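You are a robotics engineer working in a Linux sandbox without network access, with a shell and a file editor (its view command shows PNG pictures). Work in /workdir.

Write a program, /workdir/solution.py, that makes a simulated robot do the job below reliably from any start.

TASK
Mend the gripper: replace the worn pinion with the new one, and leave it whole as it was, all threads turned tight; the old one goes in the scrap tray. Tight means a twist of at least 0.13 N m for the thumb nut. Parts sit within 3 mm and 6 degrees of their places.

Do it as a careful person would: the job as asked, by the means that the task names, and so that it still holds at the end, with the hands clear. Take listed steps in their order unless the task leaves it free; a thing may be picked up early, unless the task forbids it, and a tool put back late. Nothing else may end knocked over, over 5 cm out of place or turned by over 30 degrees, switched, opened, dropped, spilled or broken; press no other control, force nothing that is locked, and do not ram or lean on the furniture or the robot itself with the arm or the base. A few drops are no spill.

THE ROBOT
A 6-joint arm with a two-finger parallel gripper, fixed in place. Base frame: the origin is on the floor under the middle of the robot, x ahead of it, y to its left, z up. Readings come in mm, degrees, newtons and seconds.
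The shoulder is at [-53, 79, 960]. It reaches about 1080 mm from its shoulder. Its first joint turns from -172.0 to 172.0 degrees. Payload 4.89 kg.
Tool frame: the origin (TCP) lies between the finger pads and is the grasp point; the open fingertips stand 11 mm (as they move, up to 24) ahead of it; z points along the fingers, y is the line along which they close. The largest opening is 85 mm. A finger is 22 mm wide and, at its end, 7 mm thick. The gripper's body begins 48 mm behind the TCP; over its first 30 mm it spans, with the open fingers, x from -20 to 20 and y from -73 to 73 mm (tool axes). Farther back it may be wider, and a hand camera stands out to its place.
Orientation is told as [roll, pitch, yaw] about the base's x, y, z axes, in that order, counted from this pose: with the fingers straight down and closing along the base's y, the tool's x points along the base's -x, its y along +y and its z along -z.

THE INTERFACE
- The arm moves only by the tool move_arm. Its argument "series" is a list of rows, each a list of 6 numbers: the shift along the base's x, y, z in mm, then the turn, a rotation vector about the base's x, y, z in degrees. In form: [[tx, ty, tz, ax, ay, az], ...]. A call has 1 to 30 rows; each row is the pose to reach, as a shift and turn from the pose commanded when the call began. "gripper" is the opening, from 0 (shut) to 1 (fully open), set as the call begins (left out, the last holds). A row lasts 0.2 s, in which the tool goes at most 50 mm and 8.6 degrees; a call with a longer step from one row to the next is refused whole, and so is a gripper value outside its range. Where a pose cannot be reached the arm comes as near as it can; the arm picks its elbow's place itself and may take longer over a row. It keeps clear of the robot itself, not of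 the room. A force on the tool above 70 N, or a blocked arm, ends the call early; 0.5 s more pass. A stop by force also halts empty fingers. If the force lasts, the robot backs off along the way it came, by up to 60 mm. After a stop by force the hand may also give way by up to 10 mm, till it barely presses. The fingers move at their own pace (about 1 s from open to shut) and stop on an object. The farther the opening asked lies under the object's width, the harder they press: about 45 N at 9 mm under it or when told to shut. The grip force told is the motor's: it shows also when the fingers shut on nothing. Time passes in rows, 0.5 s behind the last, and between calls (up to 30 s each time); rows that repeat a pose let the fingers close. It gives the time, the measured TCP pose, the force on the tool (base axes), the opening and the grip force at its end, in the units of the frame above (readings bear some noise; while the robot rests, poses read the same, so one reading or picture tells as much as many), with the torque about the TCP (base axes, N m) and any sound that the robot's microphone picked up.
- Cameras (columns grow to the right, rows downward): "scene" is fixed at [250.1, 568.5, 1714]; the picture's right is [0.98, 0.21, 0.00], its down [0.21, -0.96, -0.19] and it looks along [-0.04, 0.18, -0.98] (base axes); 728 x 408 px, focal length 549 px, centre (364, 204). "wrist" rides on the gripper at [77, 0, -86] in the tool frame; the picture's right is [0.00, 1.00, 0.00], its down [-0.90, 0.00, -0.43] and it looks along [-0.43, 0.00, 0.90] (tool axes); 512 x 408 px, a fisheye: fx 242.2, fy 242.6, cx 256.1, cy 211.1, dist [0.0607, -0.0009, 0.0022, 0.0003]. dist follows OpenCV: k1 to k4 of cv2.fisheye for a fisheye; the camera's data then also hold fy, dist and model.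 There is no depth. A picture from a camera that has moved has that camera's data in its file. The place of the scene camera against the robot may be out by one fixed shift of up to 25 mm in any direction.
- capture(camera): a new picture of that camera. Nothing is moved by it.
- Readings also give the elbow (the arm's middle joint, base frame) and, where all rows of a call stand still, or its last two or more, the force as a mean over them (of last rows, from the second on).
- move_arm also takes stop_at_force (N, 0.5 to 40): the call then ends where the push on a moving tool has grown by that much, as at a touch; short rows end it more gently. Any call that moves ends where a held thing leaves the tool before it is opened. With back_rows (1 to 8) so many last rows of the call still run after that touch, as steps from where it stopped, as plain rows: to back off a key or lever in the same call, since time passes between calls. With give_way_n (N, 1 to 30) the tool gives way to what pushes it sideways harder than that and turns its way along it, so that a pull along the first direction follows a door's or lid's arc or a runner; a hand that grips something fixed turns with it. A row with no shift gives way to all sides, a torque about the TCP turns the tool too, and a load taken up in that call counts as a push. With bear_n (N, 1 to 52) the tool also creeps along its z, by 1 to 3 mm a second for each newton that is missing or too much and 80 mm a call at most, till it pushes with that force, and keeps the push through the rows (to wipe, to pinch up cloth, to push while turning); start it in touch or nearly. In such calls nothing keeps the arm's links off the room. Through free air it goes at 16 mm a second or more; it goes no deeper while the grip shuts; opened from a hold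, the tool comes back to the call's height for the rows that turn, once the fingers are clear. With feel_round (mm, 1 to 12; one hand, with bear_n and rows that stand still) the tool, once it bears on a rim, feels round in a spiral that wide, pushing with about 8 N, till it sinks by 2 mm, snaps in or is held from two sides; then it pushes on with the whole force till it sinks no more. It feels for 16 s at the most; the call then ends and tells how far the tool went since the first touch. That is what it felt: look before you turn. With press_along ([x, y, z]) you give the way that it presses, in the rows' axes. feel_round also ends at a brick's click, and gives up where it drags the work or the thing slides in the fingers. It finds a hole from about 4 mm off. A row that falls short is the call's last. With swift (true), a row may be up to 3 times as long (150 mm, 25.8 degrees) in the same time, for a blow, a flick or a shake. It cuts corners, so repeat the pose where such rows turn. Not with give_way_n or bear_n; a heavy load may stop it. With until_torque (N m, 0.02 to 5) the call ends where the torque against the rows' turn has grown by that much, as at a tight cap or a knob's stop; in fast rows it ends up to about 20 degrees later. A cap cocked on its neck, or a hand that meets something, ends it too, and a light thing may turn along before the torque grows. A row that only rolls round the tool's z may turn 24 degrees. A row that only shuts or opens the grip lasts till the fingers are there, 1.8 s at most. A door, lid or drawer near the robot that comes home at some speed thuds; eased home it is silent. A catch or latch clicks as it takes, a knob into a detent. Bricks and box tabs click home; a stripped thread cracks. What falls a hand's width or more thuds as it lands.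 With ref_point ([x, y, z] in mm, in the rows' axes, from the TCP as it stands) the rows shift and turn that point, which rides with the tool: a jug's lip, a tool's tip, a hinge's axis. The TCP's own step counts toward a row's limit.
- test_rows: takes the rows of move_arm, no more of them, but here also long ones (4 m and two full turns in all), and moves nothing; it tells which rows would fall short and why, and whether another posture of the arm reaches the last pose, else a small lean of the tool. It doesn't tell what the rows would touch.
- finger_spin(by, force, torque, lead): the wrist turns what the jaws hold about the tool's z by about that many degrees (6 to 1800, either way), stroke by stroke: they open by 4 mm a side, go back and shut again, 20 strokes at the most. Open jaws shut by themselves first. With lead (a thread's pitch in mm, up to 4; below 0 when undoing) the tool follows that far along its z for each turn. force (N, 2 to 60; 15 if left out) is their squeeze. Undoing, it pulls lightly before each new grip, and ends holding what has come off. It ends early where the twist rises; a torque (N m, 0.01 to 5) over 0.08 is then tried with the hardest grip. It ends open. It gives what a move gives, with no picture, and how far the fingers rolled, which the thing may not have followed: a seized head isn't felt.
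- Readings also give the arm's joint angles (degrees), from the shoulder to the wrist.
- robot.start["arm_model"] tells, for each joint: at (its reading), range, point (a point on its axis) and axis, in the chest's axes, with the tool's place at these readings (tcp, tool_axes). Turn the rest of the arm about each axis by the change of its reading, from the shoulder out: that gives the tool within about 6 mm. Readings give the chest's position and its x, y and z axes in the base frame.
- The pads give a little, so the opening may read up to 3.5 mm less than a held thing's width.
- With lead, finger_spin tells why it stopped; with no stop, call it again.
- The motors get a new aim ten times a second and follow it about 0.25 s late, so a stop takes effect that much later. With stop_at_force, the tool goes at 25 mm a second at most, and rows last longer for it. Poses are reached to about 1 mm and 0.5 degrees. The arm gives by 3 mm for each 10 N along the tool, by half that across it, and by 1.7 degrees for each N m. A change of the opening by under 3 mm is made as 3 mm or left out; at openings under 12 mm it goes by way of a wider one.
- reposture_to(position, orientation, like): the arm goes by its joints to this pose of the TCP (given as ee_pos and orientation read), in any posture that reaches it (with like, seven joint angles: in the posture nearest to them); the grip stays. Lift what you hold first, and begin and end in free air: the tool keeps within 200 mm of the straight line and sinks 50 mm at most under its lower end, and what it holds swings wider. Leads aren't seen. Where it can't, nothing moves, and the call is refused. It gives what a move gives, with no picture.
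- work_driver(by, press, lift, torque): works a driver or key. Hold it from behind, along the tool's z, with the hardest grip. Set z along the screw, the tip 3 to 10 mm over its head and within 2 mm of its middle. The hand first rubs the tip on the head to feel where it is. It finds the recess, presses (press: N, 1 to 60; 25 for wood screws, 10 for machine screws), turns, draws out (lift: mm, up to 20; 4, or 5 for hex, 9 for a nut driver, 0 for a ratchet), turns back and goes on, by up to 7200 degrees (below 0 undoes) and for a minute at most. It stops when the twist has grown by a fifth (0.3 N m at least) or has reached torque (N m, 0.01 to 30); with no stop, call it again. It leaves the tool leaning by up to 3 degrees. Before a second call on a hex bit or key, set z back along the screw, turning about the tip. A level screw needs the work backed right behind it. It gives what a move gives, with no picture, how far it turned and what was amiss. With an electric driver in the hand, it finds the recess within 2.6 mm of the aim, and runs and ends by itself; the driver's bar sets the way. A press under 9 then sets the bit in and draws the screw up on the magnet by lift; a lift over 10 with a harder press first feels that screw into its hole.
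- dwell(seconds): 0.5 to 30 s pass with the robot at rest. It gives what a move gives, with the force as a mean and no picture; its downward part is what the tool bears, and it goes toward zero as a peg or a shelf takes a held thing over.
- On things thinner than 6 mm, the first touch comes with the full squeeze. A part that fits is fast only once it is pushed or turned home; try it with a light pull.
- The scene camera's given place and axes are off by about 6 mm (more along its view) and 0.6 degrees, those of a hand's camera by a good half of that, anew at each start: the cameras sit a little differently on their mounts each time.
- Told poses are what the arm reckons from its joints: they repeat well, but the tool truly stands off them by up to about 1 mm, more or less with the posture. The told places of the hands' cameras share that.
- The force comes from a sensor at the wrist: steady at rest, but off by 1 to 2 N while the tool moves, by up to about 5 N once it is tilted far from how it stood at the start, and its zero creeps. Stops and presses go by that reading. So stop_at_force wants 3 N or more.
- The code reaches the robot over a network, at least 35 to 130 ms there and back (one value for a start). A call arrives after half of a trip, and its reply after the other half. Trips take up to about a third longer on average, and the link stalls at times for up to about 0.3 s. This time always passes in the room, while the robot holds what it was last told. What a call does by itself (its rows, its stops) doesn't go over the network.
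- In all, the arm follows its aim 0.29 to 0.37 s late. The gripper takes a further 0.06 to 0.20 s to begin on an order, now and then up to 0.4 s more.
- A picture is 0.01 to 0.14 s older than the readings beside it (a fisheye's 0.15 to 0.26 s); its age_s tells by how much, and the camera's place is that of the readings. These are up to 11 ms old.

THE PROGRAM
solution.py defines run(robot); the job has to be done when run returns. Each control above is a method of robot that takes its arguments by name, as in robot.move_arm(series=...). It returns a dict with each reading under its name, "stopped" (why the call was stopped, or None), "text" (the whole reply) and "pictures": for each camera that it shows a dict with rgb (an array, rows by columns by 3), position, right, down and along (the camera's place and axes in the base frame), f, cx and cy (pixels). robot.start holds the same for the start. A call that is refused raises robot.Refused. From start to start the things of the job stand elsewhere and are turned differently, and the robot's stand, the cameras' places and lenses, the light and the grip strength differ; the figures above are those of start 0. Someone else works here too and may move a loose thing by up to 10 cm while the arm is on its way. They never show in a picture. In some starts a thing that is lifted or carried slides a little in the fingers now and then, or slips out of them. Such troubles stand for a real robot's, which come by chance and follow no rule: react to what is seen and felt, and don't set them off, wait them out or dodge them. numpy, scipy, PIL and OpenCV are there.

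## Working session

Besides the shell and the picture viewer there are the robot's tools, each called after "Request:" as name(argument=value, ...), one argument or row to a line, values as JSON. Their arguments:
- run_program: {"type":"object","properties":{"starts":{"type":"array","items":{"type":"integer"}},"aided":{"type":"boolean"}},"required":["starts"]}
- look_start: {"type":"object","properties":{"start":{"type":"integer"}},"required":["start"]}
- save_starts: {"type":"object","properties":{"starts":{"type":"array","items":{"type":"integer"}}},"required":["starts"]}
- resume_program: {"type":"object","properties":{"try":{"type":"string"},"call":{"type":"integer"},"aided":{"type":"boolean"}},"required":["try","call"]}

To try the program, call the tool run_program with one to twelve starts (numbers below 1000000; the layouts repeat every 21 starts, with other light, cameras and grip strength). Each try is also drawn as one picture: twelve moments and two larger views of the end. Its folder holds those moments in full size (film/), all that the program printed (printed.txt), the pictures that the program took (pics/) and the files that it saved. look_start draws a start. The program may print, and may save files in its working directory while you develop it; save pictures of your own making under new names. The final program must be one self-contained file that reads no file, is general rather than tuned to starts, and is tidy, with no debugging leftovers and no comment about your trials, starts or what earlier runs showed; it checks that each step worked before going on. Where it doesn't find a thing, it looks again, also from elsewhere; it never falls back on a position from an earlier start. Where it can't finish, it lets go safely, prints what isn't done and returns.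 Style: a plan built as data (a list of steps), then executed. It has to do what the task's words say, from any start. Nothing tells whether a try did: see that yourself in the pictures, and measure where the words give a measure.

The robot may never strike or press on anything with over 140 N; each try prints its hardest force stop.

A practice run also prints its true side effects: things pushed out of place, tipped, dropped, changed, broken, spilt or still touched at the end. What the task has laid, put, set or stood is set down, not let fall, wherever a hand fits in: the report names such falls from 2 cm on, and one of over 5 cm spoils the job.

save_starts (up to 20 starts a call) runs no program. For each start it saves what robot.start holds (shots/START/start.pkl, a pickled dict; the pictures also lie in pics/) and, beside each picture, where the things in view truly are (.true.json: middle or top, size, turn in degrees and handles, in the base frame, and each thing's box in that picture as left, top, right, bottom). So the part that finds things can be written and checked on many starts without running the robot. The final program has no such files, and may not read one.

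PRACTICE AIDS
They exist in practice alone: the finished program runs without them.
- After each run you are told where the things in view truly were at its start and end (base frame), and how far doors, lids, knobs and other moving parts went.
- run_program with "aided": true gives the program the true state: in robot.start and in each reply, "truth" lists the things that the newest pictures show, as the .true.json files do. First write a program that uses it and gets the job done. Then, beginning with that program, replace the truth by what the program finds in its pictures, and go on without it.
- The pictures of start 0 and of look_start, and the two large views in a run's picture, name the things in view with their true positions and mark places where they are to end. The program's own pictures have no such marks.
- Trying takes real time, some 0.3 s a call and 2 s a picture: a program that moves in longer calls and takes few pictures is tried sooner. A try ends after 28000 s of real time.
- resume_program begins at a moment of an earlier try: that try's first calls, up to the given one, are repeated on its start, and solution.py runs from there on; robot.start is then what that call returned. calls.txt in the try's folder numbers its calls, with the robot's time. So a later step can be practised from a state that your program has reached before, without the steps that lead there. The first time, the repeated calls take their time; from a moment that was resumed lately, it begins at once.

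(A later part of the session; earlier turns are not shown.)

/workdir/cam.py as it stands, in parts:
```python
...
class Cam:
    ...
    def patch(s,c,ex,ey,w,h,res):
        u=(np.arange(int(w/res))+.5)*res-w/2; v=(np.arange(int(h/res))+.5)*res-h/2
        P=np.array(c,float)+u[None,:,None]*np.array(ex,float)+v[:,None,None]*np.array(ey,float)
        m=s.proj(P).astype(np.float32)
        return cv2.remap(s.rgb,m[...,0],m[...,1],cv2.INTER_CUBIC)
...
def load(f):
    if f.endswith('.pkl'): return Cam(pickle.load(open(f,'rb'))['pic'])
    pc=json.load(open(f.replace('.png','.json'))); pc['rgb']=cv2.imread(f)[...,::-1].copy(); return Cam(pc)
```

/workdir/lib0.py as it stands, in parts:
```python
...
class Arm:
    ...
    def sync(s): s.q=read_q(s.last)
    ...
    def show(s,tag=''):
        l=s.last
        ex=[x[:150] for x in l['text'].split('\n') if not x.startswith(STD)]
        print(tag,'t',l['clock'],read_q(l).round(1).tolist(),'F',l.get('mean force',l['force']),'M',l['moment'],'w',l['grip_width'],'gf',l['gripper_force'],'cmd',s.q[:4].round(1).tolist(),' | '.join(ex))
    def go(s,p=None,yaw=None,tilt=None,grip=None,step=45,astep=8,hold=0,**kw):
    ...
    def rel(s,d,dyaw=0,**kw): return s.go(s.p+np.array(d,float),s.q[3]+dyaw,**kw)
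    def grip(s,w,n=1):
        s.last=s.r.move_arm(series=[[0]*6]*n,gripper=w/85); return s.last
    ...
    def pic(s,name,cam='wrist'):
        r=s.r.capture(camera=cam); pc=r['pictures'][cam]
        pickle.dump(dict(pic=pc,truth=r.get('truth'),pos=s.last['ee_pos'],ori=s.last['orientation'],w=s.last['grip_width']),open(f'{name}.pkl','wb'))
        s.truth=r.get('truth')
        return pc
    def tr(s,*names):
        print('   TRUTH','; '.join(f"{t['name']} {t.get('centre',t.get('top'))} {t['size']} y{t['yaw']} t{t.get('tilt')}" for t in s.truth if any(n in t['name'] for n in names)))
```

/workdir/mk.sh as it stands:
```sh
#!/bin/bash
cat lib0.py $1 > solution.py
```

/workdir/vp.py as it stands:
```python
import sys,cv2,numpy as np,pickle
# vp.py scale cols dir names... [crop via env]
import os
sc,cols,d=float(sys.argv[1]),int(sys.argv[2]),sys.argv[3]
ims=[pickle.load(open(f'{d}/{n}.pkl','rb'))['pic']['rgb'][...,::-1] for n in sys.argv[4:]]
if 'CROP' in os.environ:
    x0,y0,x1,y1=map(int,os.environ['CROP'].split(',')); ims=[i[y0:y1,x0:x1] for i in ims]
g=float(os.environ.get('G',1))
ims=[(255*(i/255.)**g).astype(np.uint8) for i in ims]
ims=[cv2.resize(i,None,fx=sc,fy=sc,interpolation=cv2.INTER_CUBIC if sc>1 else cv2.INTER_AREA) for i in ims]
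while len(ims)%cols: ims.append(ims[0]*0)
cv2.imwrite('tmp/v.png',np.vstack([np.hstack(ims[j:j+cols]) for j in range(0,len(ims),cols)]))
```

View /workdir/tmp/v.png

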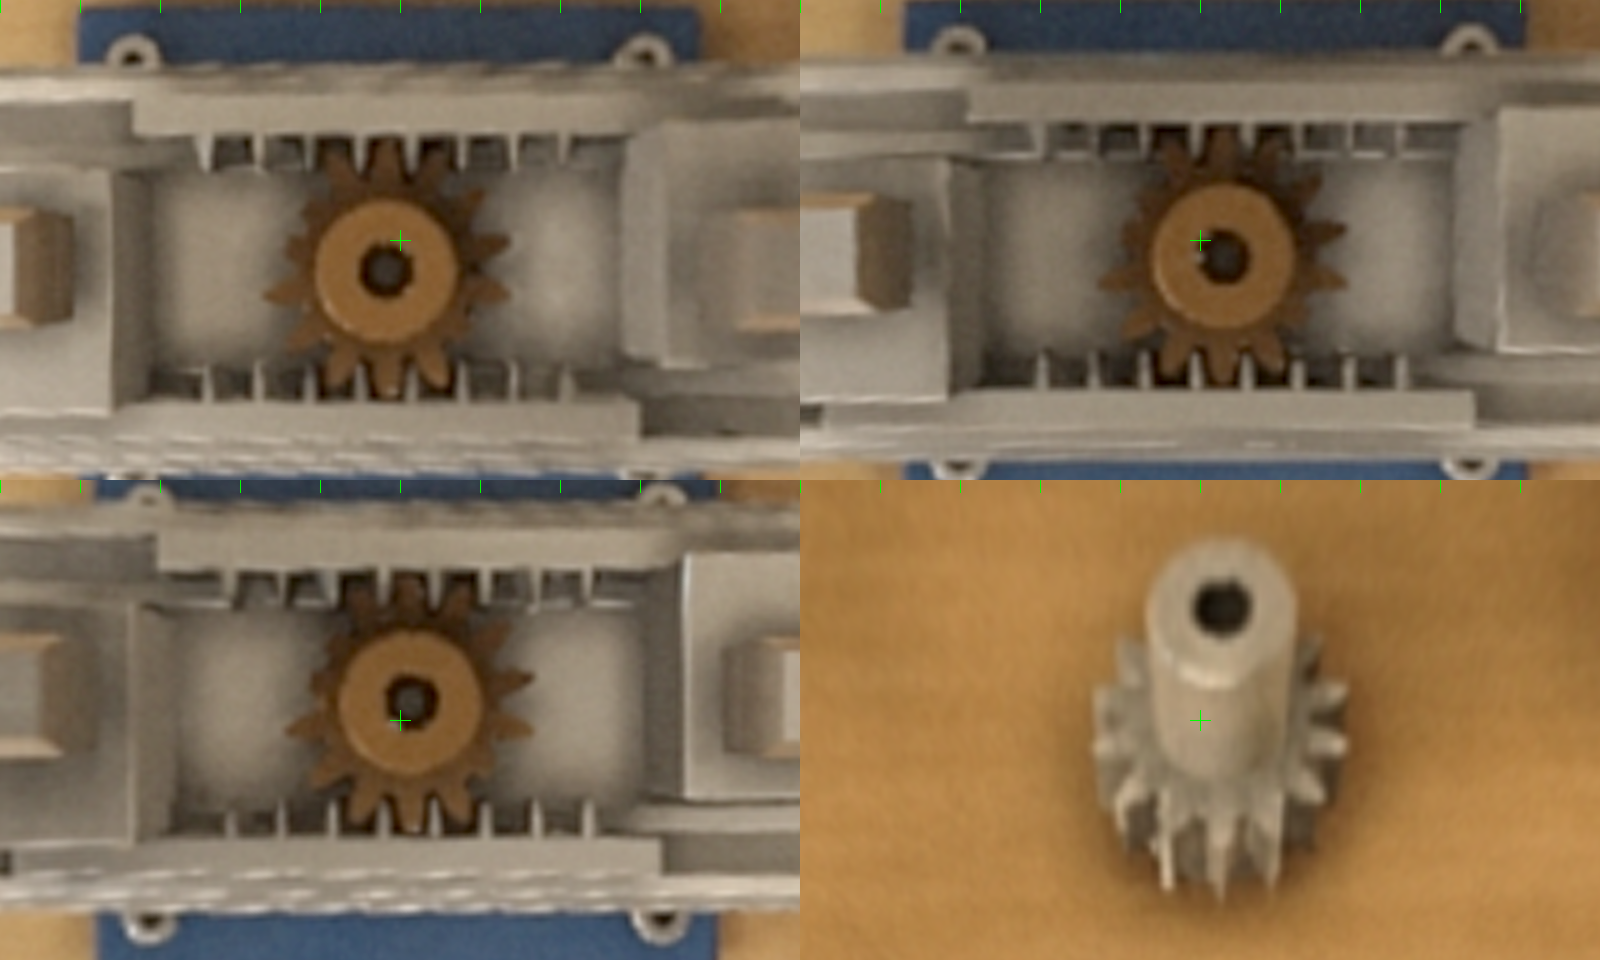

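```bash
cd /workdir; tail -1 runs/009_start0/calls.txt; cat > e7.py <<'EOF'
def run(robot):
    a=Arm(robot)
    C=np.array([209.8,769.4,0])
    a.go(C+[0,0,890],0,(0,0),grip=28)
    a.go(C+[0,0,860]); a.go(C+[0,0,851.5],step=2,stop_at_force=4,hold=2); a.show('down'); a.pic('w0')
    a.grip(0); a.show('grip')
    for k in range(2): a.rel([0,0,5],hold=2); a.show('pull')
    a.go(C+[0,0,900],hold=2); a.show('up'); a.pic('w1'); a.tr('pinion','slide')
    a.go([365,766,900],90); a.go([365,766,800]); a.go([365,766,770],step=2,stop_at_force=4); a.show('set')
    a.grip(30); a.go([365,766,900],hold=2); a.pic('w2'); a.tr('worn')
    a.go(C+[0,77,885],90,hold=2); a.pic('empty90')
    a.go(C+[0,0,885],0,hold=2); a.pic('empty0')
    yaw=129-5*360/14
    a.go([141,609,885],yaw); a.go([141+77,609,830],hold=2); a.pic('np0')
    a.go([141,609,830],hold=2); a.pic('np1')
    a.go([141,609,776.5],hold=2); a.pic('np2'); a.grip(0); a.show('grip')
    a.go([141,609,885],hold=2); a.pic('np3'); a.tr('new')
    a.go(C+[0,0,885],0,hold=2); a.pic('np4'); a.tr('new')
    a.go(C+[0,0,872],hold=2); a.pic('np5'); a.tr('new')
    a.go(C+[0,0,848],step=1,stop_at_force=4); a.show('ins'); a.pic('np6'); a.tr('new','slide')
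    a.grip(28); a.go(C+[0,0,890],hold=2); a.pic('np7'); a.tr('new','slide')
    a.go([330,630,890],0,grip=45); a.go([330,630,793.6],hold=2); a.grip(0); a.show('grip')
    a.go([330,630,930]); a.go(C+[0,0,930]); a.go(C+[0,0,912],hold=2); a.pic('cv0'); a.tr('cover')
    a.go(C+[0,0,864],step=2,stop_at_force=4); a.show('ins'); a.pic('cv1'); a.tr('cover','slide')
    a.grip(45); a.go(C+[0,0,910],hold=2); a.pic('cv2'); a.tr('cover','slide')
    a.go([80,680,910],90,grip=40); a.go([80,680,766],hold=2); a.grip(0); a.show('grip')
    a.go([80,680,900]); a.go([132,769.6,900],229); a.go([132,769.6,885],hold=2); a.pic('nu0'); a.tr('nut')
    a.go([132,769.6,866],step=1,stop_at_force=4); a.show('touch'); a.pic('nu1'); a.tr('nut')
EOF
./mk.sh e7.py
```

```text
140 395.9 s capture
```

Request:
resume_program(
  try="runs/009_start0",
  call=140,
  aided=true,
)

```text
start 0: the program ran to its end; ended at 481 s after 59 calls; force stops 1, the hardest at 70 N; side effects: none; picture: runs/010_start0/film.png
truly, at the start (base frame, mm): new pinion middle [141.0, 609.0, 751.0], turned 129.0 degrees; gear cover middle [210.0, 770.0, 835.0], turned 0.0 degrees; toothed slide middle [219.0, 775.0, 835.0], turned -180.0 degrees; thumb nut middle [132.0, 770.0, 850.0], turned 0.0 degrees; gripper finger middle [171.0, 770.0, 876.0], turned 0.0 degrees; thumb nut middle [288.0, 770.0, 850.0], turned 0.0 degrees; gripper finger middle [249.0, 770.0, 876.0], turned -180.0 degrees; scrap tray top [353.0, 766.0, 744.0], turned 94.0 degrees
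truly, at the end (base frame, mm): new pinion middle [210.0, 770.0, 826.0], turned 128.0 degrees; gear cover middle [400.0, 647.0, 760.0], turned 0.0 degrees; toothed slide middle [201.0, 765.0, 835.0], turned 0.0 degrees; toothed slide middle [219.0, 775.0, 835.0], turned -180.0 degrees; thumb nut middle [80.0, 680.0, 747.0], turned -90.0 degrees; thumb nut middle [130.0, 682.0, 747.0], turned -58.0 degrees; gripper finger middle [20.0, 780.0, 773.0], turned -180.0 degrees; worn pinion middle [365.0, 767.0, 755.0], turned 90.0 degrees; scrap tray top [353.0, 766.0, 744.0], turned 94.0 degrees; scrap tray middle [353.0, 766.0, 752.0], turned 94.0 degrees; leaflet middle [96.0, 1033.0, 873.0], turned 16.0 degrees
 0.17, 0.95] M [-0.04, 0.15, 0.01] w 16.0 gf 44.7 cmd [141.0, 609.0, 776.5, 0.4] 
   TRUTH new pinion [141.0, 608.0, 860.0] [31.0, 32.0, 23.0] y129.0 t0
   TRUTH new pinion [210.0, 769.0, 860.0] [31.0, 32.0, 23.0] y128.0 t0
   TRUTH new pinion [210.0, 769.0, 847.0] [31.0, 32.0, 23.0] y128.0 t0
ins t 444.3 [210.2, 769.6, 851.4, 0.3, -0.1, 0.5] F [1.0, 0.5, 0.2] M [-0.01, 0.1, 0.0] w 16.0 gf 44.9 cmd [210.2, 769.6, 851.4, 0.3] stopped in row 24: the force on the tool changed by as much as was asked; the commanded pose now lies on the row's line, as far along as the tool got
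   TRUTH new pinion [210.0, 770.0, 827.0] [31.0, 32.0, 23.0] y128.0 t0; toothed slide [201.0, 765.0, 835.0] [80.0, 32.0, 40.0] y0.0 t0; toothed slide [219.0, 775.0, 835.0] [80.0, 32.0, 40.0] y-180.0 t0
   TRUTH new pinion [210.0, 770.0, 826.0] [31.0, 32.0, 23.0] y128.0 t0; toothed slide [201.0, 765.0, 835.0] [80.0, 32.0, 40.0] y0.0 t0; toothed slide [219.0, 775.0, 835.0] [80.0, 32.0, 40.0] y-180.0 t0
grip t 451.6 [329.7, 629.5, 793.6, -0.1, -0.2, 0.0] F [1.11, 0.17, 0.5] M [-0.05, 0.15, 0.01] w 0.0 gf 32.5 cmd [330.0, 630.0, 793.6, 0.0] 
   TRUTH gear cover [400.0, 647.0, 760.0] [184.0, 56.0, 41.0] y0.0 t0
ins t 461.8 [209.3, 769.1, 863.8, -0.1, -0.2, 0.0] F [0.7, 0.1, 0.9] M [-0.02, 0.09, 0.02] w 0.0 gf 31.6 cmd [209.8, 769.4, 864.0, 0.0] 
   TRUTH gear cover [400.0, 647.0, 760.0] [184.0, 56.0, 41.0] y0.0 t0; toothed slide [201.0, 765.0, 835.0] [80.0, 32.0, 40.0] y0.0 t0; toothed slide [219.0, 775.0, 835.0] [80.0, 32.0, 40.0] y-180.0 t0
   TRUTH gear cover [400.0, 647.0, 760.0] [184.0, 56.0, 41.0] y0.0 t0; toothed slide [201.0, 765.0, 835.0] [80.0, 32.0, 40.0] y0.0 t0; toothed slide [219.0, 775.0, 835.0] [80.0, 32.0, 40.0] y-180.0 t0
grip t 471.4 [79.8, 680.3, 781.0, 90.0, 0.1, 0.6] F [0.94, -0.27, 1.36] M [-0.01, 0.15, 0.02] w 0.0 gf 32.6 cmd [79.8, 679.8, 781.9, 90.0] stops so far: 1, the hardest at 70 N
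   TRUTH thumb nut [80.0, 680.0, 747.0] [22.0, 22.0, 15.0] y-90.0 t0; thumb nut [130.0, 682.0, 747.0] [22.0, 22.0, 15.0] y-58.0 t0
touch t 481.3 [131.9, 770.6, 876.3, 228.7, -0.1, 0.9] F [0.6, 0.5, 0.3] M [-0.06, 0.06, 0.02] w 0.0 gf 32.6 cmd [131.9, 770.6, 876.3, 228.7] stops so far: 1, the hardest at 70 N | stopped in row 12: the force on the tool changed by as much as was asked; the commanded pose now lies on the row's line, as far along as the tool got
   TRUTH thumb nut [80.0, 680.0, 747.0] [22.0, 22.0, 15.0] y-90.0 t0; thumb nut [130.0, 682.0, 747.0] [22.0, 22.0, 15.0] y-58.0 t0
```

```bash
cd /workdir; head -12 $(ls -d runs/* | tail -1)/printed.txt | cut -c1-260;  G=0.8 CROP=116,110,396,340 python3 vp.py 1.4 4 runs/010_start0 w0 w1 w2 empty90 np1 np3 np5 np7 cv0 cv2 nu0 nu1
```

```text
down t 404.3 [209.5, 769.4, 851.5, 0.4, 0.0, -0.2] F [0.79, 0.14, 0.57] M [-0.02, 0.1, 0.03] w 28.0 gf 0.1 cmd [209.8, 769.4, 851.5, 0.0] 
grip t 405.8 [209.6, 769.6, 851.6, -0.1, 0.1, -0.2] F [0.62, 0.82, 0.96] M [0.01, 0.05, 0.02] w 16.0 gf 44.5 cmd [209.8, 769.4, 851.5, 0.0] 
pull t 407.1 [209.7, 769.6, 856.7, -0.1, -0.0, -0.2] F [0.54, 0.45, -0.34] M [-0.07, 0.05, 0.01] w 16.0 gf 44.9 cmd [209.8, 769.4, 856.5, 0.0] 
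pull t 408.4 [209.6, 769.6, 861.8, -0.1, 0.1, -0.2] F [0.36, 0.29, -0.52] M [-0.08, 0.03, -0.01] w 16.0 gf 44.8 cmd [209.8, 769.4, 861.5, 0.0] 
up t 409.7 [209.4, 769.5, 900.0, -0.1, -0.0, -0.2] F [0.83, -0.28, -0.47] M [-0.04, 0.1, -0.01] w 16.0 gf 44.6 cmd [209.8, 769.4, 900.0, 0.0] 
   TRUTH new pinion [141.0, 609.0, 751.0] [31.0, 32.0, 23.0] y129.0 t0; toothed slide [201.0, 765.0, 835.0] [80.0, 32.0, 40.0] y0.0 t0; toothed slide [219.0, 775.0, 835.0] [80.0, 32.0, 40.0] y-180.0 t0; worn pinion [210.0, 770.0, 875.0] [31.0, 32.0, 23.0] y0.0
set t 417.2 [364.8, 766.3, 780.6, 89.8, 0.0, 0.2] F [0.8, 0.7, 1.4] M [-0.07, 0.08, 0.02] w 16.0 gf 45.0 cmd [364.8, 766.3, 780.6, 89.8] stopped in row 13: the force on the tool changed by as much as was asked; the commanded pose now lies on the row's line, as
   TRUTH worn pinion [365.0, 767.0, 755.0] [31.0, 32.0, 23.0] y90.0 t0
grip t 433.6 [141.3, 608.5, 776.4, 0.8, -0.2, 0.3] F [1.05, 0.17, 0.95] M [-0.04, 0.15, 0.01] w 16.0 gf 44.7 cmd [141.0, 609.0, 776.5, 0.4] 
   TRUTH new pinion [141.0, 608.0, 860.0] [31.0, 32.0, 23.0] y129.0 t0
   TRUTH new pinion [210.0, 769.0, 860.0] [31.0, 32.0, 23.0] y128.0 t0
   TRUTH new pinion [210.0, 769.0, 847.0] [31.0, 32.0, 23.0] y128.0 t0
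```

View /workdir/tmp/v.png

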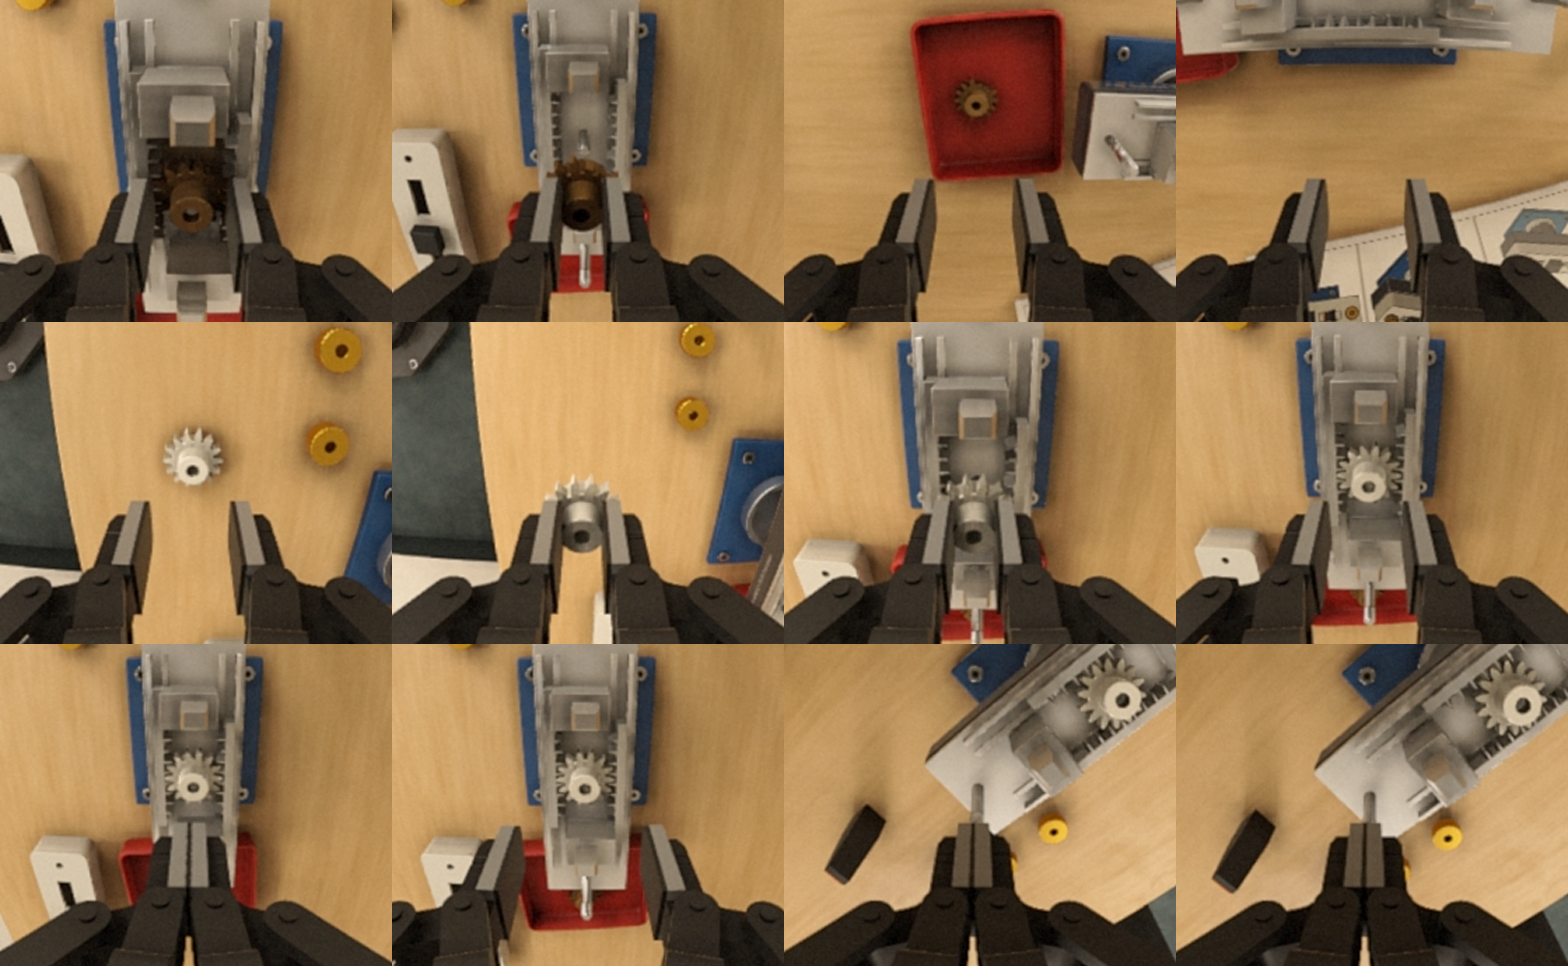

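```bash
cd /workdir; awk '$2>443 && $2<453' runs/010_start0/calls.txt | tr '\n' ';'; cat > e8.py <<'EOF'
def near(a,name,p):
    c=[t for t in a.truth if t['name']==name]
    t=min(c,key=lambda t:np.hypot(t['centre'][0]-p[0],t['centre'][1]-p[1])); return np.array(t['centre']),t['yaw']
def run(robot):
    a=Arm(robot)
    C=np.array([209.8,769.4,0])
    a.go([330,630,890],0,(0,0),grip=45); a.pic('x0'); a.tr('cover')
    p,y=near(a,'gear cover',[330,630]); a.go([p[0],p[1],840],y); a.pic('x1'); a.tr('cover')
    p,y=near(a,'gear cover',[330,630]); a.go([p[0],p[1],840],y)
    a.go([p[0],p[1],793.6],hold=2); a.grip(0); a.show('grip')
    a.go([p[0],p[1],930]); a.go(C+[0,0,930],0); a.go(C+[0,0,912],hold=2); a.pic('cv0'); a.tr('cover')
    a.go(C+[0,0,864],step=2,stop_at_force=4); a.show('ins'); a.pic('cv1'); a.tr('cover','slide')
    a.grip(45); a.go(C+[0,0,910],hold=2); a.pic('cv2'); a.tr('cover','slide')
    a.go([130,682,910],0,grip=36); a.pic('x2');  p,y=near(a,'thumb nut',[130,682])
    a.go([p[0],p[1],910],45); a.go([p[0],p[1],767],stop_at_force=8,step=20,hold=2); a.grip(0); a.show('grip')
    a.go([p[0],p[1],900]); a.go([132,769.6,900],235); a.go([132,769.6,885],hold=2); a.pic('nu0'); a.tr('nut')
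    a.go([132,769.6,866],step=1,stop_at_force=4); a.show('touch'); a.pic('nu1'); a.tr('nut')
    a.rel([0,0,-1.5],hold=2); a.show('press')
    for k in range(10):
        a.go(a.p-[0,0,0.9],-89,astep=15,until_torque=0.08); a.show('turned')
        if a.last['stopped']: break
        a.pic('t'); a.tr('nut')
        a.grip(32)
        z=a.last['ee_pos'][2]
        a.go([132,769.6,a.p[2]+(1.5 if k==0 else 0)],235,astep=23); a.grip(0)
    a.pic('t'); a.tr('nut')
    for k in range(8):
        a.rel([0,0,0],-3,hold=2); a.show(' tw')
        if a.last['moment'][2]>0.25: break
    a.pic('t'); a.tr('nut')
EOF
./mk.sh e8.py
```

```text
174 444.3 s move_arm;175 444.3 s capture;176 445.4 s move_arm;177 446.7 s move_arm;178 446.8 s capture;179 448.5 s move_arm;180 450.1 s move_arm;181 451.6 s move_arm;
```

Request:
resume_program(
  try="runs/010_start0",
  call=178,
  aided=true,
)

```text
start 0: the program ran to its end; ended at 587 s after 69 calls; force stops 0; side effects: service nut1 is still touched; picture: runs/011_start0/film.png
truly, at the start (base frame, mm): new pinion middle [141.0, 609.0, 751.0], turned 129.0 degrees; gear cover middle [210.0, 770.0, 835.0], turned 0.0 degrees; toothed slide middle [219.0, 775.0, 835.0], turned -180.0 degrees; thumb nut middle [132.0, 770.0, 850.0], turned 0.0 degrees; gripper finger middle [171.0, 770.0, 876.0], turned 0.0 degrees; thumb nut middle [288.0, 770.0, 850.0], turned 0.0 degrees; gripper finger middle [249.0, 770.0, 876.0], turned -180.0 degrees; scrap tray top [353.0, 766.0, 744.0], turned 94.0 degrees
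truly, at the end (base frame, mm): new pinion middle [210.0, 770.0, 826.0], turned 128.0 degrees; gear cover middle [210.0, 770.0, 835.0], turned 0.0 degrees; toothed slide middle [201.0, 765.0, 835.0], turned 0.0 degrees; toothed slide middle [219.0, 775.0, 835.0], turned -180.0 degrees; thumb nut middle [80.0, 680.0, 747.0], turned -90.0 degrees; gripper finger middle [21.0, 700.0, 773.0], turned 1.0 degrees; thumb nut middle [132.0, 770.0, 850.0], turned 104.0 degrees; gripper finger middle [20.0, 780.0, 773.0], turned -180.0 degrees; worn pinion middle [365.0, 767.0, 755.0], turned 90.0 degrees; scrap tray top [353.0, 766.0, 744.0], turned 94.0 degrees; scrap tray middle [353.0, 766.0, 752.0], turned 94.0 degrees; leaflet middle [96.0, 1033.0, 873.0], turned 16.0 degrees
111.0 t0
turned t 537.4 [131.9, 769.3, 871.9, -88.8, -0.1, -0.6] F [0.0, 1.0, 0.6] M [-0.13, 0.34, 0.04] w 20.3 gf 44.4 cmd [132.0, 769.6, 872.1, -89.0] 
   TRUTH thumb nut [80.0, 680.0, 747.0] [22.0, 22.0, 15.0] y-90.0 t0; thumb nut [132.0, 770.0, 853.0] [22.0, 22.0, 15.0] y-67.0 t0
turned t 551.7 [132.0, 769.0, 871.4, -88.8, -0.2, -0.6] F [0.1, 0.3, 1.0] M [-0.07, 0.24, 0.03] w 20.3 gf 44.6 cmd [132.0, 769.6, 871.2, -89.0] 
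   TRUTH thumb nut [80.0, 680.0, 747.0] [22.0, 22.0, 15.0] y-90.0 t0; thumb nut [132.0, 770.0, 852.0] [22.0, 22.0, 15.0] y-22.0 t0
turned t 564.1 [132.0, 769.0, 870.7, -88.5, -0.4, -0.6] F [-0.4, 1.5, 0.5] M [-0.24, 0.24, 0.02] w 20.3 gf 44.5 cmd [132.0, 769.6, 870.3, -89.0] 
   TRUTH thumb nut [80.0, 680.0, 747.0] [22.0, 22.0, 15.0] y-90.0 t0; thumb nut [132.0, 770.0, 851.0] [22.0, 22.0, 15.0] y24.0 t0
turned t 576.0 [132.9, 769.5, 869.8, -31.8, -0.2, -1.1] F [1.3, 0.8, 0.3] M [-0.02, 0.17, -0.07] w 20.3 gf 44.9 cmd [132.9, 769.5, 869.8, -31.8] stopped in row 20: the torque grew by the amount asked; the commanded pose is now the measured one
   TRUTH thumb nut [80.0, 680.0, 747.0] [22.0, 22.0, 15.0] y-90.0 t0; thumb nut [132.0, 770.0, 850.0] [22.0, 22.0, 15.0] y126.0 t0
 tw t 577.3 [132.9, 769.5, 869.8, -34.3, -0.2, -1.1] F [0.55, -0.01, 0.37] M [-0.03, 0.09, 0.09] w 20.3 gf 44.6 cmd [132.9, 769.5, 869.8, -34.8] 
 tw t 578.7 [132.8, 769.5, 869.8, -37.3, -0.3, -1.0] F [0.25, -0.5, 0.16] M [0.04, 0.01, 0.07] w 20.3 gf 44.8 cmd [132.9, 769.5, 869.8, -37.8] 
 tw t 580.0 [132.8, 769.5, 869.7, -40.2, -0.3, -1.0] F [-0.1, 0.09, 0.25] M [0.04, -0.06, 0.08] w 20.3 gf 45.2 cmd [132.9, 769.5, 869.8, -40.8] 
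 tw t 581.3 [132.7, 769.5, 869.7, -43.2, -0.5, -1.0] F [-0.01, 0.01, 0.39] M [0.0, 0.09, 0.11] w 20.3 gf 45.1 cmd [132.9, 769.5, 869.8, -43.8] 
 tw t 582.5 [132.8, 769.3, 869.7, -46.1, -0.2, -0.8] F [0.01, 0.22, 0.65] M [-0.03, 0.08, 0.14] w 20.3 gf 44.5 cmd [132.9, 769.5, 869.8, -46.8] 
 tw t 583.8 [132.7, 769.3, 869.7, -49.0, -0.3, -1.0] F [0.23, 0.46, 0.71] M [-0.19, 0.01, 0.23] w 20.3 gf 44.6 cmd [132.9, 769.5, 869.8, -49.8] 
 tw t 585.1 [132.7, 769.4, 869.7, -51.8, -0.4, -0.9] F [0.85, -0.07, 0.74] M [0.07, 0.14, 0.21] w 20.3 gf 44.8 cmd [132.9, 769.5, 869.8, -52.8] 
 tw t 586.5 [132.7, 769.2, 869.7, -55.0, -0.2, -0.8] F [0.3, 0.38, 0.4] M [-0.18, 0.03, 0.29] w 20.3 gf 45.0 cmd [132.9, 769.5, 869.8, -55.8] 
   TRUTH thumb nut [80.0, 680.0, 747.0] [22.0, 22.0, 15.0] y-90.0 t0; thumb nut [132.0, 770.0, 850.0] [22.0, 22.0, 15.0] y104.0 t0
```

```bash
cd /workdir; cat $(ls -d runs/* | tail -1)/printed.txt | cut -c1-210 | head -22
```

```text
   TRUTH gear cover [400.0, 647.0, 760.0] [184.0, 56.0, 41.0] y0.0 t0
   TRUTH gear cover [400.0, 647.0, 760.0] [184.0, 56.0, 41.0] y0.0 t0
grip t 453.6 [400.1, 647.0, 793.6, -0.1, -0.0, -0.5] F [0.42, -0.32, 0.81] M [0.05, -0.02, 0.01] w 25.9 gf 44.4 cmd [400.0, 647.0, 793.6, 0.0] 
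   TRUTH gear cover [210.0, 770.0, 879.0] [184.0, 56.0, 41.0] y0.0 t0
ins t 463.6 [210.0, 770.0, 868.7, -0.1, -0.1, -0.5] F [1.2, -0.2, 0.4] M [0.07, 0.13, 0.04] w 25.9 gf 44.8 cmd [210.0, 770.0, 868.7, -0.1] stopped in row 24: the force on the tool changed by as much as was aske
   TRUTH gear cover [210.0, 770.0, 835.0] [184.0, 56.0, 41.0] y0.0 t0; toothed slide [201.0, 765.0, 835.0] [80.0, 32.0, 40.0] y0.0 t0; toothed slide [219.0, 775.0, 835.0] [80.0, 32.0, 40.0] y-180.0 t0
   TRUTH gear cover [210.0, 770.0, 835.0] [184.0, 56.0, 41.0] y0.0 t0; toothed slide [201.0, 765.0, 835.0] [80.0, 32.0, 40.0] y0.0 t0; toothed slide [219.0, 775.0, 835.0] [80.0, 32.0, 40.0] y-180.0 t0
grip t 478.5 [129.9, 681.7, 767.0, 45.1, -0.1, -0.3] F [1.47, -0.43, 0.43] M [0.05, 0.17, 0.01] w 21.1 gf 44.8 cmd [130.0, 682.0, 767.0, 45.0] 
   TRUTH thumb nut [132.0, 769.0, 865.0] [22.0, 22.0, 15.0] y132.0 t1
touch t 489.4 [131.8, 769.8, 875.7, 234.9, 0.2, -0.8] F [0.9, 0.1, 0.7] M [0.03, 0.14, 0.03] w 20.3 gf 45.3 cmd [131.8, 769.8, 875.7, 234.9] stopped in row 11: the force on the tool changed by as much as was as
   TRUTH thumb nut [80.0, 680.0, 747.0] [22.0, 22.0, 15.0] y-90.0 t0; thumb nut [132.0, 770.0, 856.0] [22.0, 22.0, 15.0] y124.0 t0
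press t 490.8 [131.8, 769.7, 875.7, 235.0, 0.2, -0.9] F [0.14, 3.2, 1.73] M [-0.02, 0.06, 0.05] w 20.3 gf 44.8 cmd [131.8, 769.8, 874.2, 234.9] 
turned t 496.1 [132.0, 770.2, 874.6, -88.9, -0.1, -0.6] F [-0.1, 3.6, 3.0] M [-0.05, 0.12, -0.01] w 20.3 gf 45.2 cmd [131.8, 769.8, 873.3, -89.0] 
   TRUTH thumb nut [80.0, 680.0, 747.0] [22.0, 22.0, 15.0] y-90.0 t0; thumb nut [132.0, 770.0, 855.0] [22.0, 22.0, 15.0] y159.0 t0
turned t 508.1 [132.0, 769.0, 873.9, -88.7, -0.1, -0.6] F [-0.2, 0.5, 0.5] M [-0.1, 0.23, 0.03] w 20.3 gf 45.3 cmd [132.0, 769.6, 873.9, -89.0] 
   TRUTH thumb nut [80.0, 680.0, 747.0] [22.0, 22.0, 15.0] y-90.0 t0; thumb nut [132.0, 770.0, 854.0] [22.0, 22.0, 15.0] y-157.0 t0
turned t 523.1 [132.0, 768.9, 873.3, -88.6, -0.1, -0.6] F [0.1, 0.1, 0.1] M [0.01, 0.05, 0.04] w 20.3 gf 44.6 cmd [132.0, 769.6, 873.0, -89.0] 
   TRUTH thumb nut [80.0, 680.0, 747.0] [22.0, 22.0, 15.0] y-90.0 t0; thumb nut [132.0, 770.0, 853.0] [22.0, 22.0, 15.0] y-111.0 t0
turned t 537.4 [131.9, 769.3, 871.9, -88.8, -0.1, -0.6] F [0.0, 1.0, 0.6] M [-0.13, 0.34, 0.04] w 20.3 gf 44.4 cmd [132.0, 769.6, 872.1, -89.0] 
   TRUTH thumb nut [80.0, 680.0, 747.0] [22.0, 22.0, 15.0] y-90.0 t0; thumb nut [132.0, 770.0, 853.0] [22.0, 22.0, 15.0] y-67.0 t0
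turned t 551.7 [132.0, 769.0, 871.4, -88.8, -0.2, -0.6] F [0.1, 0.3, 1.0] M [-0.07, 0.24, 0.03] w 20.3 gf 44.6 cmd [132.0, 769.6, 871.2, -89.0] 
   TRUTH thumb nut [80.0, 680.0, 747.0] [22.0, 22.0, 15.0] y-90.0 t0; thumb nut [132.0, 770.0, 852.0] [22.0, 22.0, 15.0] y-22.0 t0
```

```bash
cd /workdir; tail -1 runs/011_start0/calls.txt; cat > e9.py <<'EOF'
def run(robot):
    a=Arm(robot)
    a.grip(32); a.go([132,769.4,868.5],60,(0,0),astep=20); a.grip(0); a.show('regrip')
    for k in range(5):
        a.rel([0,0,0],-1,hold=4); a.show(' tw')
    a.pic('t'); a.tr('nut')
    a.grip(32); a.go([132,769.4,940]); 
    a.go([20,780,940],0,grip=40); a.pic('g0'); a.tr('finger')
    a.go([20,780,850],hold=2); a.pic('g1')
    a.go([20,780,769],hold=2); a.grip(0); a.show('grip')
    a.go([20,780,940]); a.go([249,769.5,940]); a.go([249,769.5,892],hold=2); a.pic('g2'); a.tr('finger')
    a.go([249,769.5,868],step=1,stop_at_force=4); a.show('touch'); a.pic('g3'); a.tr('finger')
    for k in range(7):
        a.rel([0,0,-1],hold=2); a.show('push')
        if 'heard' in a.last['text']: break
    a.pic('g4'); a.tr('finger','slide')
    a.sync(); a.rel([0,0,1.5],hold=2); a.show('pull')
    a.rel([0,0,1],hold=2); a.show('pull'); a.sync()
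    a.grip(40); a.rel([0,0,70],hold=2); a.pic('g5'); a.tr('finger','slide')
    a.go([132,769.4,940],90,grip=32); a.go([132,769.4,868.5],hold=2); a.grip(0)
    for k in range(14):
        a.rel([0,0,0],-8,hold=2); a.show(' tw')
        if 'heard' in a.last['text']: break
    a.pic('t'); a.tr('nut')
EOF
./mk.sh e9.py
```

```text
247 586.5 s capture
```

Request:
resume_program(
  try="runs/011_start0",
  call=247,
  aided=true,
)

```text
start 0: the program ran to its end; ended at 658 s after 54 calls; force stops 0; side effects: service hood is still touched; service nut1 is still touched; picture: runs/012_start0/film.png
truly, at the start (base frame, mm): new pinion middle [141.0, 609.0, 751.0], turned 129.0 degrees; gear cover middle [210.0, 770.0, 835.0], turned 0.0 degrees; toothed slide middle [219.0, 775.0, 835.0], turned -180.0 degrees; thumb nut middle [132.0, 770.0, 850.0], turned 0.0 degrees; gripper finger middle [171.0, 770.0, 876.0], turned 0.0 degrees; thumb nut middle [288.0, 770.0, 850.0], turned 0.0 degrees; gripper finger middle [249.0, 770.0, 876.0], turned -180.0 degrees; scrap tray top [353.0, 766.0, 744.0], turned 94.0 degrees
truly, at the end (base frame, mm): gear cover middle [210.0, 770.0, 835.0], turned 0.0 degrees; toothed slide middle [201.0, 765.0, 835.0], turned 0.0 degrees; thumb nut middle [80.0, 680.0, 747.0], turned -90.0 degrees; gripper finger middle [21.0, 700.0, 773.0], turned 1.0 degrees; thumb nut middle [132.0, 770.0, 850.0], turned 91.0 degrees; gripper finger middle [249.0, 770.0, 878.0], turned 180.0 degrees; worn pinion middle [365.0, 767.0, 755.0], turned 90.0 degrees; scrap tray top [353.0, 766.0, 744.0], turned 94.0 degrees; scrap tray middle [353.0, 766.0, 752.0], turned 94.0 degrees; leaflet middle [96.0, 1033.0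, 873.0], turned 16.0 degrees
.3, 0.6, -0.3] F [0.17, 1.08, 7.78] M [-0.05, 0.13, 0.03] w 22.1 gf 44.7 cmd [249.1, 770.0, 875.6, -0.3] 
   TRUTH toothed slide [201.0, 765.0, 835.0] [80.0, 32.0, 40.0] y0.0 t0; toothed slide [219.0, 775.0, 835.0] [80.0, 32.0, 40.0] y-180.0 t0; gripper finger [21.0, 700.0, 773.0] [22.0, 22.0, 66.0] y1.0 t0; gripper finger [249.0, 770.0, 878.0] [22.0, 22.0, 66.0] y180.0 t0
 tw t 641.5 [131.8, 768.4, 866.7, 82.3, 0.4, -0.3] F [0.24, -5.45, 7.58] M [-0.15, 0.22, 0.1] w 20.3 gf 44.9 cmd [132.0, 769.4, 868.5, 82.0] 
 tw t 642.8 [131.6, 768.2, 866.8, 75.0, 0.2, -0.4] F [0.67, -4.48, 7.7] M [-0.04, 0.18, 0.45] w 20.3 gf 44.8 cmd [132.0, 769.4, 868.5, 74.0] 
 tw t 644.1 [131.3, 768.4, 866.7, 66.7, 0.2, -0.4] F [-0.93, -5.54, 7.89] M [0.0, 0.2, 0.46] w 21.1 gf 44.8 cmd [132.0, 769.4, 868.5, 66.0] 
 tw t 645.4 [131.2, 768.5, 866.4, 58.6, 0.4, -0.3] F [-1.5, -4.01, 8.03] M [-0.09, 0.21, 0.4] w 21.6 gf 44.4 cmd [132.0, 769.4, 868.5, 58.0] 
 tw t 646.7 [131.7, 769.1, 866.5, 50.4, 0.2, -0.3] F [-1.94, -1.26, 7.83] M [-0.08, -0.01, 0.3] w 22.1 gf 45.9 cmd [132.0, 769.4, 868.5, 50.0] 
 tw t 648.0 [131.8, 769.4, 866.5, 42.2, 0.3, -0.3] F [0.86, -0.73, 8.12] M [-0.13, 0.21, 0.13] w 21.6 gf 45.0 cmd [132.0, 769.4, 868.5, 42.0] 
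 tw t 649.3 [131.8, 769.5, 866.5, 33.9, 0.1, -0.4] F [-0.22, -0.33, 8.46] M [-0.28, -0.01, 0.03] w 21.1 gf 44.7 cmd [132.0, 769.4, 868.5, 34.0] 
 tw t 650.6 [131.6, 769.5, 866.6, 26.1, 0.3, -0.3] F [-0.22, 1.97, 7.98] M [-0.1, 0.15, 0.25] w 20.0 gf 44.6 cmd [132.0, 769.4, 868.5, 26.0] 
 tw t 651.9 [131.7, 769.9, 866.6, 19.0, 0.3, -0.4] F [0.55, 2.58, 7.74] M [-0.24, 0.11, 0.54] w 20.8 gf 45.1 cmd [132.0, 769.4, 868.5, 18.0] 
 tw t 653.2 [132.4, 769.9, 866.7, 10.7, 0.3, -0.5] F [1.45, 2.76, 7.49] M [-0.19, 0.08, 0.44] w 21.6 gf 44.6 cmd [132.0, 769.4, 868.5, 10.0] 
 tw t 654.5 [132.7, 769.9, 866.7, 2.4, 0.2, -0.3] F [2.31, 3.01, 7.92] M [-0.27, 0.09, 0.28] w 22.1 gf 45.5 cmd [132.0, 769.4, 868.5, 2.0] 
 tw t 655.8 [132.5, 769.8, 866.8, -5.9, 0.2, -0.3] F [1.99, 2.72, 7.12] M [-0.01, 0.07, 0.2] w 21.6 gf 44.8 cmd [132.0, 769.4, 868.5, -6.0] 
 tw t 657.1 [132.4, 769.8, 866.8, -14.3, 0.2, -0.4] F [2.44, 0.77, 7.72] M [-0.09, 0.13, 0.06] w 21.1 gf 44.9 cmd [132.0, 769.4, 868.5, -14.0] 
 tw t 658.4 [132.2, 769.8, 866.8, -21.7, 0.2, -0.1] F [2.79, 2.86, 7.05] M [-0.19, 0.19, 0.35] w 20.3 gf 44.6 cmd [132.0, 769.4, 868.5, -22.0] 
   TRUTH thumb nut [80.0, 680.0, 747.0] [22.0, 22.0, 15.0] y-90.0 t0; thumb nut [132.0, 770.0, 850.0] [22.0, 22.0, 15.0] y91.0 t0
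```

```bash
cd /workdir; cat $(ls -d runs/* | tail -1)/printed.txt | cut -c1-230 | head -26
```

```text
regrip t 591.0 [132.2, 769.4, 868.7, 59.6, 0.2, 0.2] F [0.52, 0.1, 0.59] M [0.02, -0.1, 0.06] w 22.1 gf 45.3 cmd [132.0, 769.4, 868.5, 60.0] 
 tw t 592.7 [132.2, 769.4, 868.6, 58.8, 0.2, 0.2] F [0.6, 0.07, 0.68] M [0.07, -0.03, 0.17] w 22.1 gf 45.2 cmd [132.0, 769.4, 868.5, 59.0] 
 tw t 594.5 [132.2, 769.4, 868.6, 57.9, 0.2, 0.1] F [0.56, -0.05, 0.94] M [0.01, -0.13, 0.13] w 22.1 gf 45.4 cmd [132.0, 769.4, 868.5, 58.0] 
 tw t 596.2 [132.1, 769.4, 868.6, 56.9, 0.2, 0.1] F [0.81, 0.0, 0.85] M [0.12, 0.27, 0.11] w 22.1 gf 44.9 cmd [132.0, 769.4, 868.5, 57.0] 
 tw t 597.9 [132.1, 769.4, 868.6, 55.9, 0.2, 0.1] F [0.7, 0.02, 0.6] M [-0.03, -0.12, 0.12] w 22.1 gf 44.3 cmd [132.0, 769.4, 868.5, 56.0] 
 tw t 599.6 [132.1, 769.4, 868.6, 54.9, 0.2, 0.1] F [0.33, -0.14, 0.78] M [0.03, 0.19, 0.11] w 22.1 gf 44.4 cmd [132.0, 769.4, 868.5, 55.0] 
   TRUTH thumb nut [80.0, 680.0, 747.0] [22.0, 22.0, 15.0] y-90.0 t0; thumb nut [132.0, 770.0, 850.0] [22.0, 22.0, 15.0] y102.0 t0
   TRUTH gripper finger [21.0, 700.0, 773.0] [22.0, 22.0, 66.0] y1.0 t0; gripper finger [20.0, 780.0, 773.0] [22.0, 22.0, 66.0] y-180.0 t0
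grip t 608.7 [20.0, 780.2, 768.9, -0.4, 0.4, -0.2] F [0.29, 0.11, 0.78] M [-0.02, 0.03, 0.03] w 22.1 gf 44.4 cmd [20.0, 780.0, 769.0, 0.0] 
   TRUTH gripper finger [21.0, 700.0, 773.0] [22.0, 22.0, 66.0] y1.0 t0; gripper finger [249.0, 770.0, 896.0] [22.0, 22.0, 66.0] y179.0 t0
touch t 618.5 [248.9, 769.9, 873.4, -0.4, 0.4, -0.2] F [0.9, 0.4, -0.1] M [-0.05, 0.1, 0.02] w 22.1 gf 44.3 cmd [248.9, 769.9, 873.4, -0.4] stopped in row 22: the force on the tool changed by as much as was asked; the commanded po
   TRUTH gripper finger [21.0, 700.0, 773.0] [22.0, 22.0, 66.0] y1.0 t0; gripper finger [249.0, 770.0, 878.0] [22.0, 22.0, 66.0] y179.0 t0
push t 619.8 [248.9, 769.9, 873.4, -0.4, 0.4, -0.3] F [0.82, 0.16, 1.93] M [-0.04, 0.1, 0.01] w 22.1 gf 44.6 cmd [248.9, 769.9, 872.4, -0.4] 
push t 621.1 [248.9, 769.9, 873.3, -0.4, 0.4, -0.3] F [0.73, -0.06, 3.97] M [-0.04, 0.11, 0.01] w 22.1 gf 44.5 cmd [248.9, 769.9, 871.4, -0.4] 
push t 622.4 [248.9, 770.0, 873.3, -0.4, 0.4, -0.3] F [0.62, -0.46, 5.76] M [-0.08, 0.11, 0.02] w 22.1 gf 45.0 cmd [248.9, 769.9, 870.4, -0.4] 
push t 623.7 [248.9, 770.0, 873.3, -0.4, 0.4, -0.3] F [0.42, -0.97, 7.61] M [-0.06, 0.12, 0.02] w 22.1 gf 44.4 cmd [248.9, 769.9, 869.4, -0.4] 
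push t 625.0 [249.0, 770.1, 873.2, -0.4, 0.4, -0.3] F [0.31, -1.38, 9.46] M [-0.11, 0.12, 0.02] w 22.1 gf 44.6 cmd [248.9, 769.9, 868.4, -0.4] 
push t 626.3 [249.0, 770.1, 873.2, -0.4, 0.5, -0.3] F [0.13, -1.75, 11.12] M [-0.14, 0.13, 0.02] w 22.1 gf 44.7 cmd [248.9, 769.9, 867.4, -0.4] 
push t 627.6 [249.1, 770.0, 873.1, -0.3, 0.7, -0.3] F [-0.25, -0.03, 12.71] M [-0.05, 0.12, 0.02] w 22.1 gf 44.8 cmd [248.9, 769.9, 866.4, -0.4] 
   TRUTH toothed slide [201.0, 765.0, 835.0] [80.0, 32.0, 40.0] y0.0 t0; toothed slide [219.0, 775.0, 835.0] [80.0, 32.0, 40.0] y-180.0 t0; gripper finger [21.0, 700.0, 773.0] [22.0, 22.0, 66.0] y1.0 t0; gripper finger [249.0, 770
pull t 629.0 [249.1, 770.2, 873.2, -0.3, 0.5, -0.3] F [0.19, -1.25, 9.78] M [-0.1, 0.11, 0.03] w 22.1 gf 45.4 cmd [249.1, 770.0, 874.6, -0.3] 
pull t 630.3 [249.1, 770.0, 873.3, -0.3, 0.6, -0.3] F [0.17, 1.08, 7.78] M [-0.05, 0.13, 0.03] w 22.1 gf 44.7 cmd [249.1, 770.0, 875.6, -0.3] 
   TRUTH toothed slide [201.0, 765.0, 835.0] [80.0, 32.0, 40.0] y0.0 t0; toothed slide [219.0, 775.0, 835.0] [80.0, 32.0, 40.0] y-180.0 t0; gripper finger [21.0, 700.0, 773.0] [22.0, 22.0, 66.0] y1.0 t0; gripper finger [249.0, 770
 tw t 641.5 [131.8, 768.4, 866.7, 82.3, 0.4, -0.3] F [0.24, -5.45, 7.58] M [-0.15, 0.22, 0.1] w 20.3 gf 44.9 cmd [132.0, 769.4, 868.5, 82.0] 
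 tw t 642.8 [131.6, 768.2, 866.8, 75.0, 0.2, -0.4] F [0.67, -4.48, 7.7] M [-0.04, 0.18, 0.45] w 20.3 gf 44.8 cmd [132.0, 769.4, 868.5, 74.0] 
 tw t 644.1 [131.3, 768.4, 866.7, 66.7, 0.2, -0.4] F [-0.93, -5.54, 7.89] M [0.0, 0.2, 0.46] w 21.1 gf 44.8 cmd [132.0, 769.4, 868.5, 66.0] 
```

```bash
cd /workdir; python3 -c "
from cam import *
import glob
for n in ['w0','w1','w2','empty90','empty0','np0','np1','np3','np4','np5','np6','np7']:
    d=pickle.load(open(f'runs/010_start0/{n}.pkl','rb')); print(n,[t['centre'] for t in d['truth'] if 'cover' in t['name']],end='; ')
ims=[]
for i in range(20):
    d=pickle.load(open(f'shots/{i}/start.pkl','rb')); c=Cam(d['pictures']['scene'])
    T=json.load(open(f'shots/{i}/pics/000_scene.true.json'))['things']+json.load(open(f'shots/{i}/pics/000_wrist.true.json'))['things']
    t=[t for t in T if t['name']=='gear cover'][0]; a=np.radians(t['yaw']); ex=np.array([np.cos(a),np.sin(a),0]); ey=np.array([-np.sin(a),np.cos(a),0])
    o=np.array(t['centre']); o[2]=740
    p=c.patch(o+ex*50,ex,-ey,1200,750,3.).copy()
    p=(255*(p/255.)**0.7).astype(np.uint8)
    b=np.array([60,0,740])-o-ex*50
    cv2.circle(p,(int(200+b@ex/3),int(125-b@ey/3)),int(915/3),(0,255,0),1)
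    cv2.putText(p,str(i),(5,20),0,.6,(255,255,255),2)
    ims.append(p)
cv2.imwrite('tmp/v.png',np.vstack([np.hstack(ims[j:j+4]) for j in range(0,20,4)])[...,::-1])
ims=[cv2.resize(pickle.load(open(f'shots/{i}/start.pkl','rb'))['pictures']['wrist']['rgb'],None,fx=.6,fy=.6,interpolation=cv2.INTER_AREA) for i in range(20)]
cv2.imwrite('tmp/w.png',np.vstack([np.hstack(ims[j:j+5]) for j in range(0,20,5)])[...,::-1])
for i in range(0,20,4):
    w=pickle.load(open(f'shots/{i}/start.pkl','rb'))['pictures']['wrist']; print(w['f'],w['fy'],w['cx'],w['cy'],w['dist'])
"

```

```text
w0 [[330.0, 630.0, 760.0]]; w1 [[330.0, 630.0, 760.0]]; w2 [[330.0, 630.0, 760.0]]; empty90 [[330.0, 630.0, 760.0]]; empty0 [[330.0, 630.0, 760.0]]; np0 [[400.0, 647.0, 760.0]]; np1 [[400.0, 647.0, 760.0]]; np3 [[400.0, 647.0, 760.0]]; np4 [[400.0, 647.0, 760.0]]; np5 [[400.0, 647.0, 760.0]]; np6 [[400.0, 647.0, 760.0]]; np7 [[400.0, 647.0, 760.0]]; 242.2 242.6 256.1 211.1 [ 0.0607 -0.0009  0.0022  0.0003]
242.2 242.6 256.1 211.1 [ 0.0607 -0.0009  0.0022  0.0003]
242.2 242.6 256.1 211.1 [ 0.0607 -0.0009  0.0022  0.0003]
242.2 242.6 256.1 211.1 [ 0.0607 -0.0009  0.0022  0.0003]
242.2 242.6 256.1 211.1 [ 0.0607 -0.0009  0.0022  0.0003]
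```

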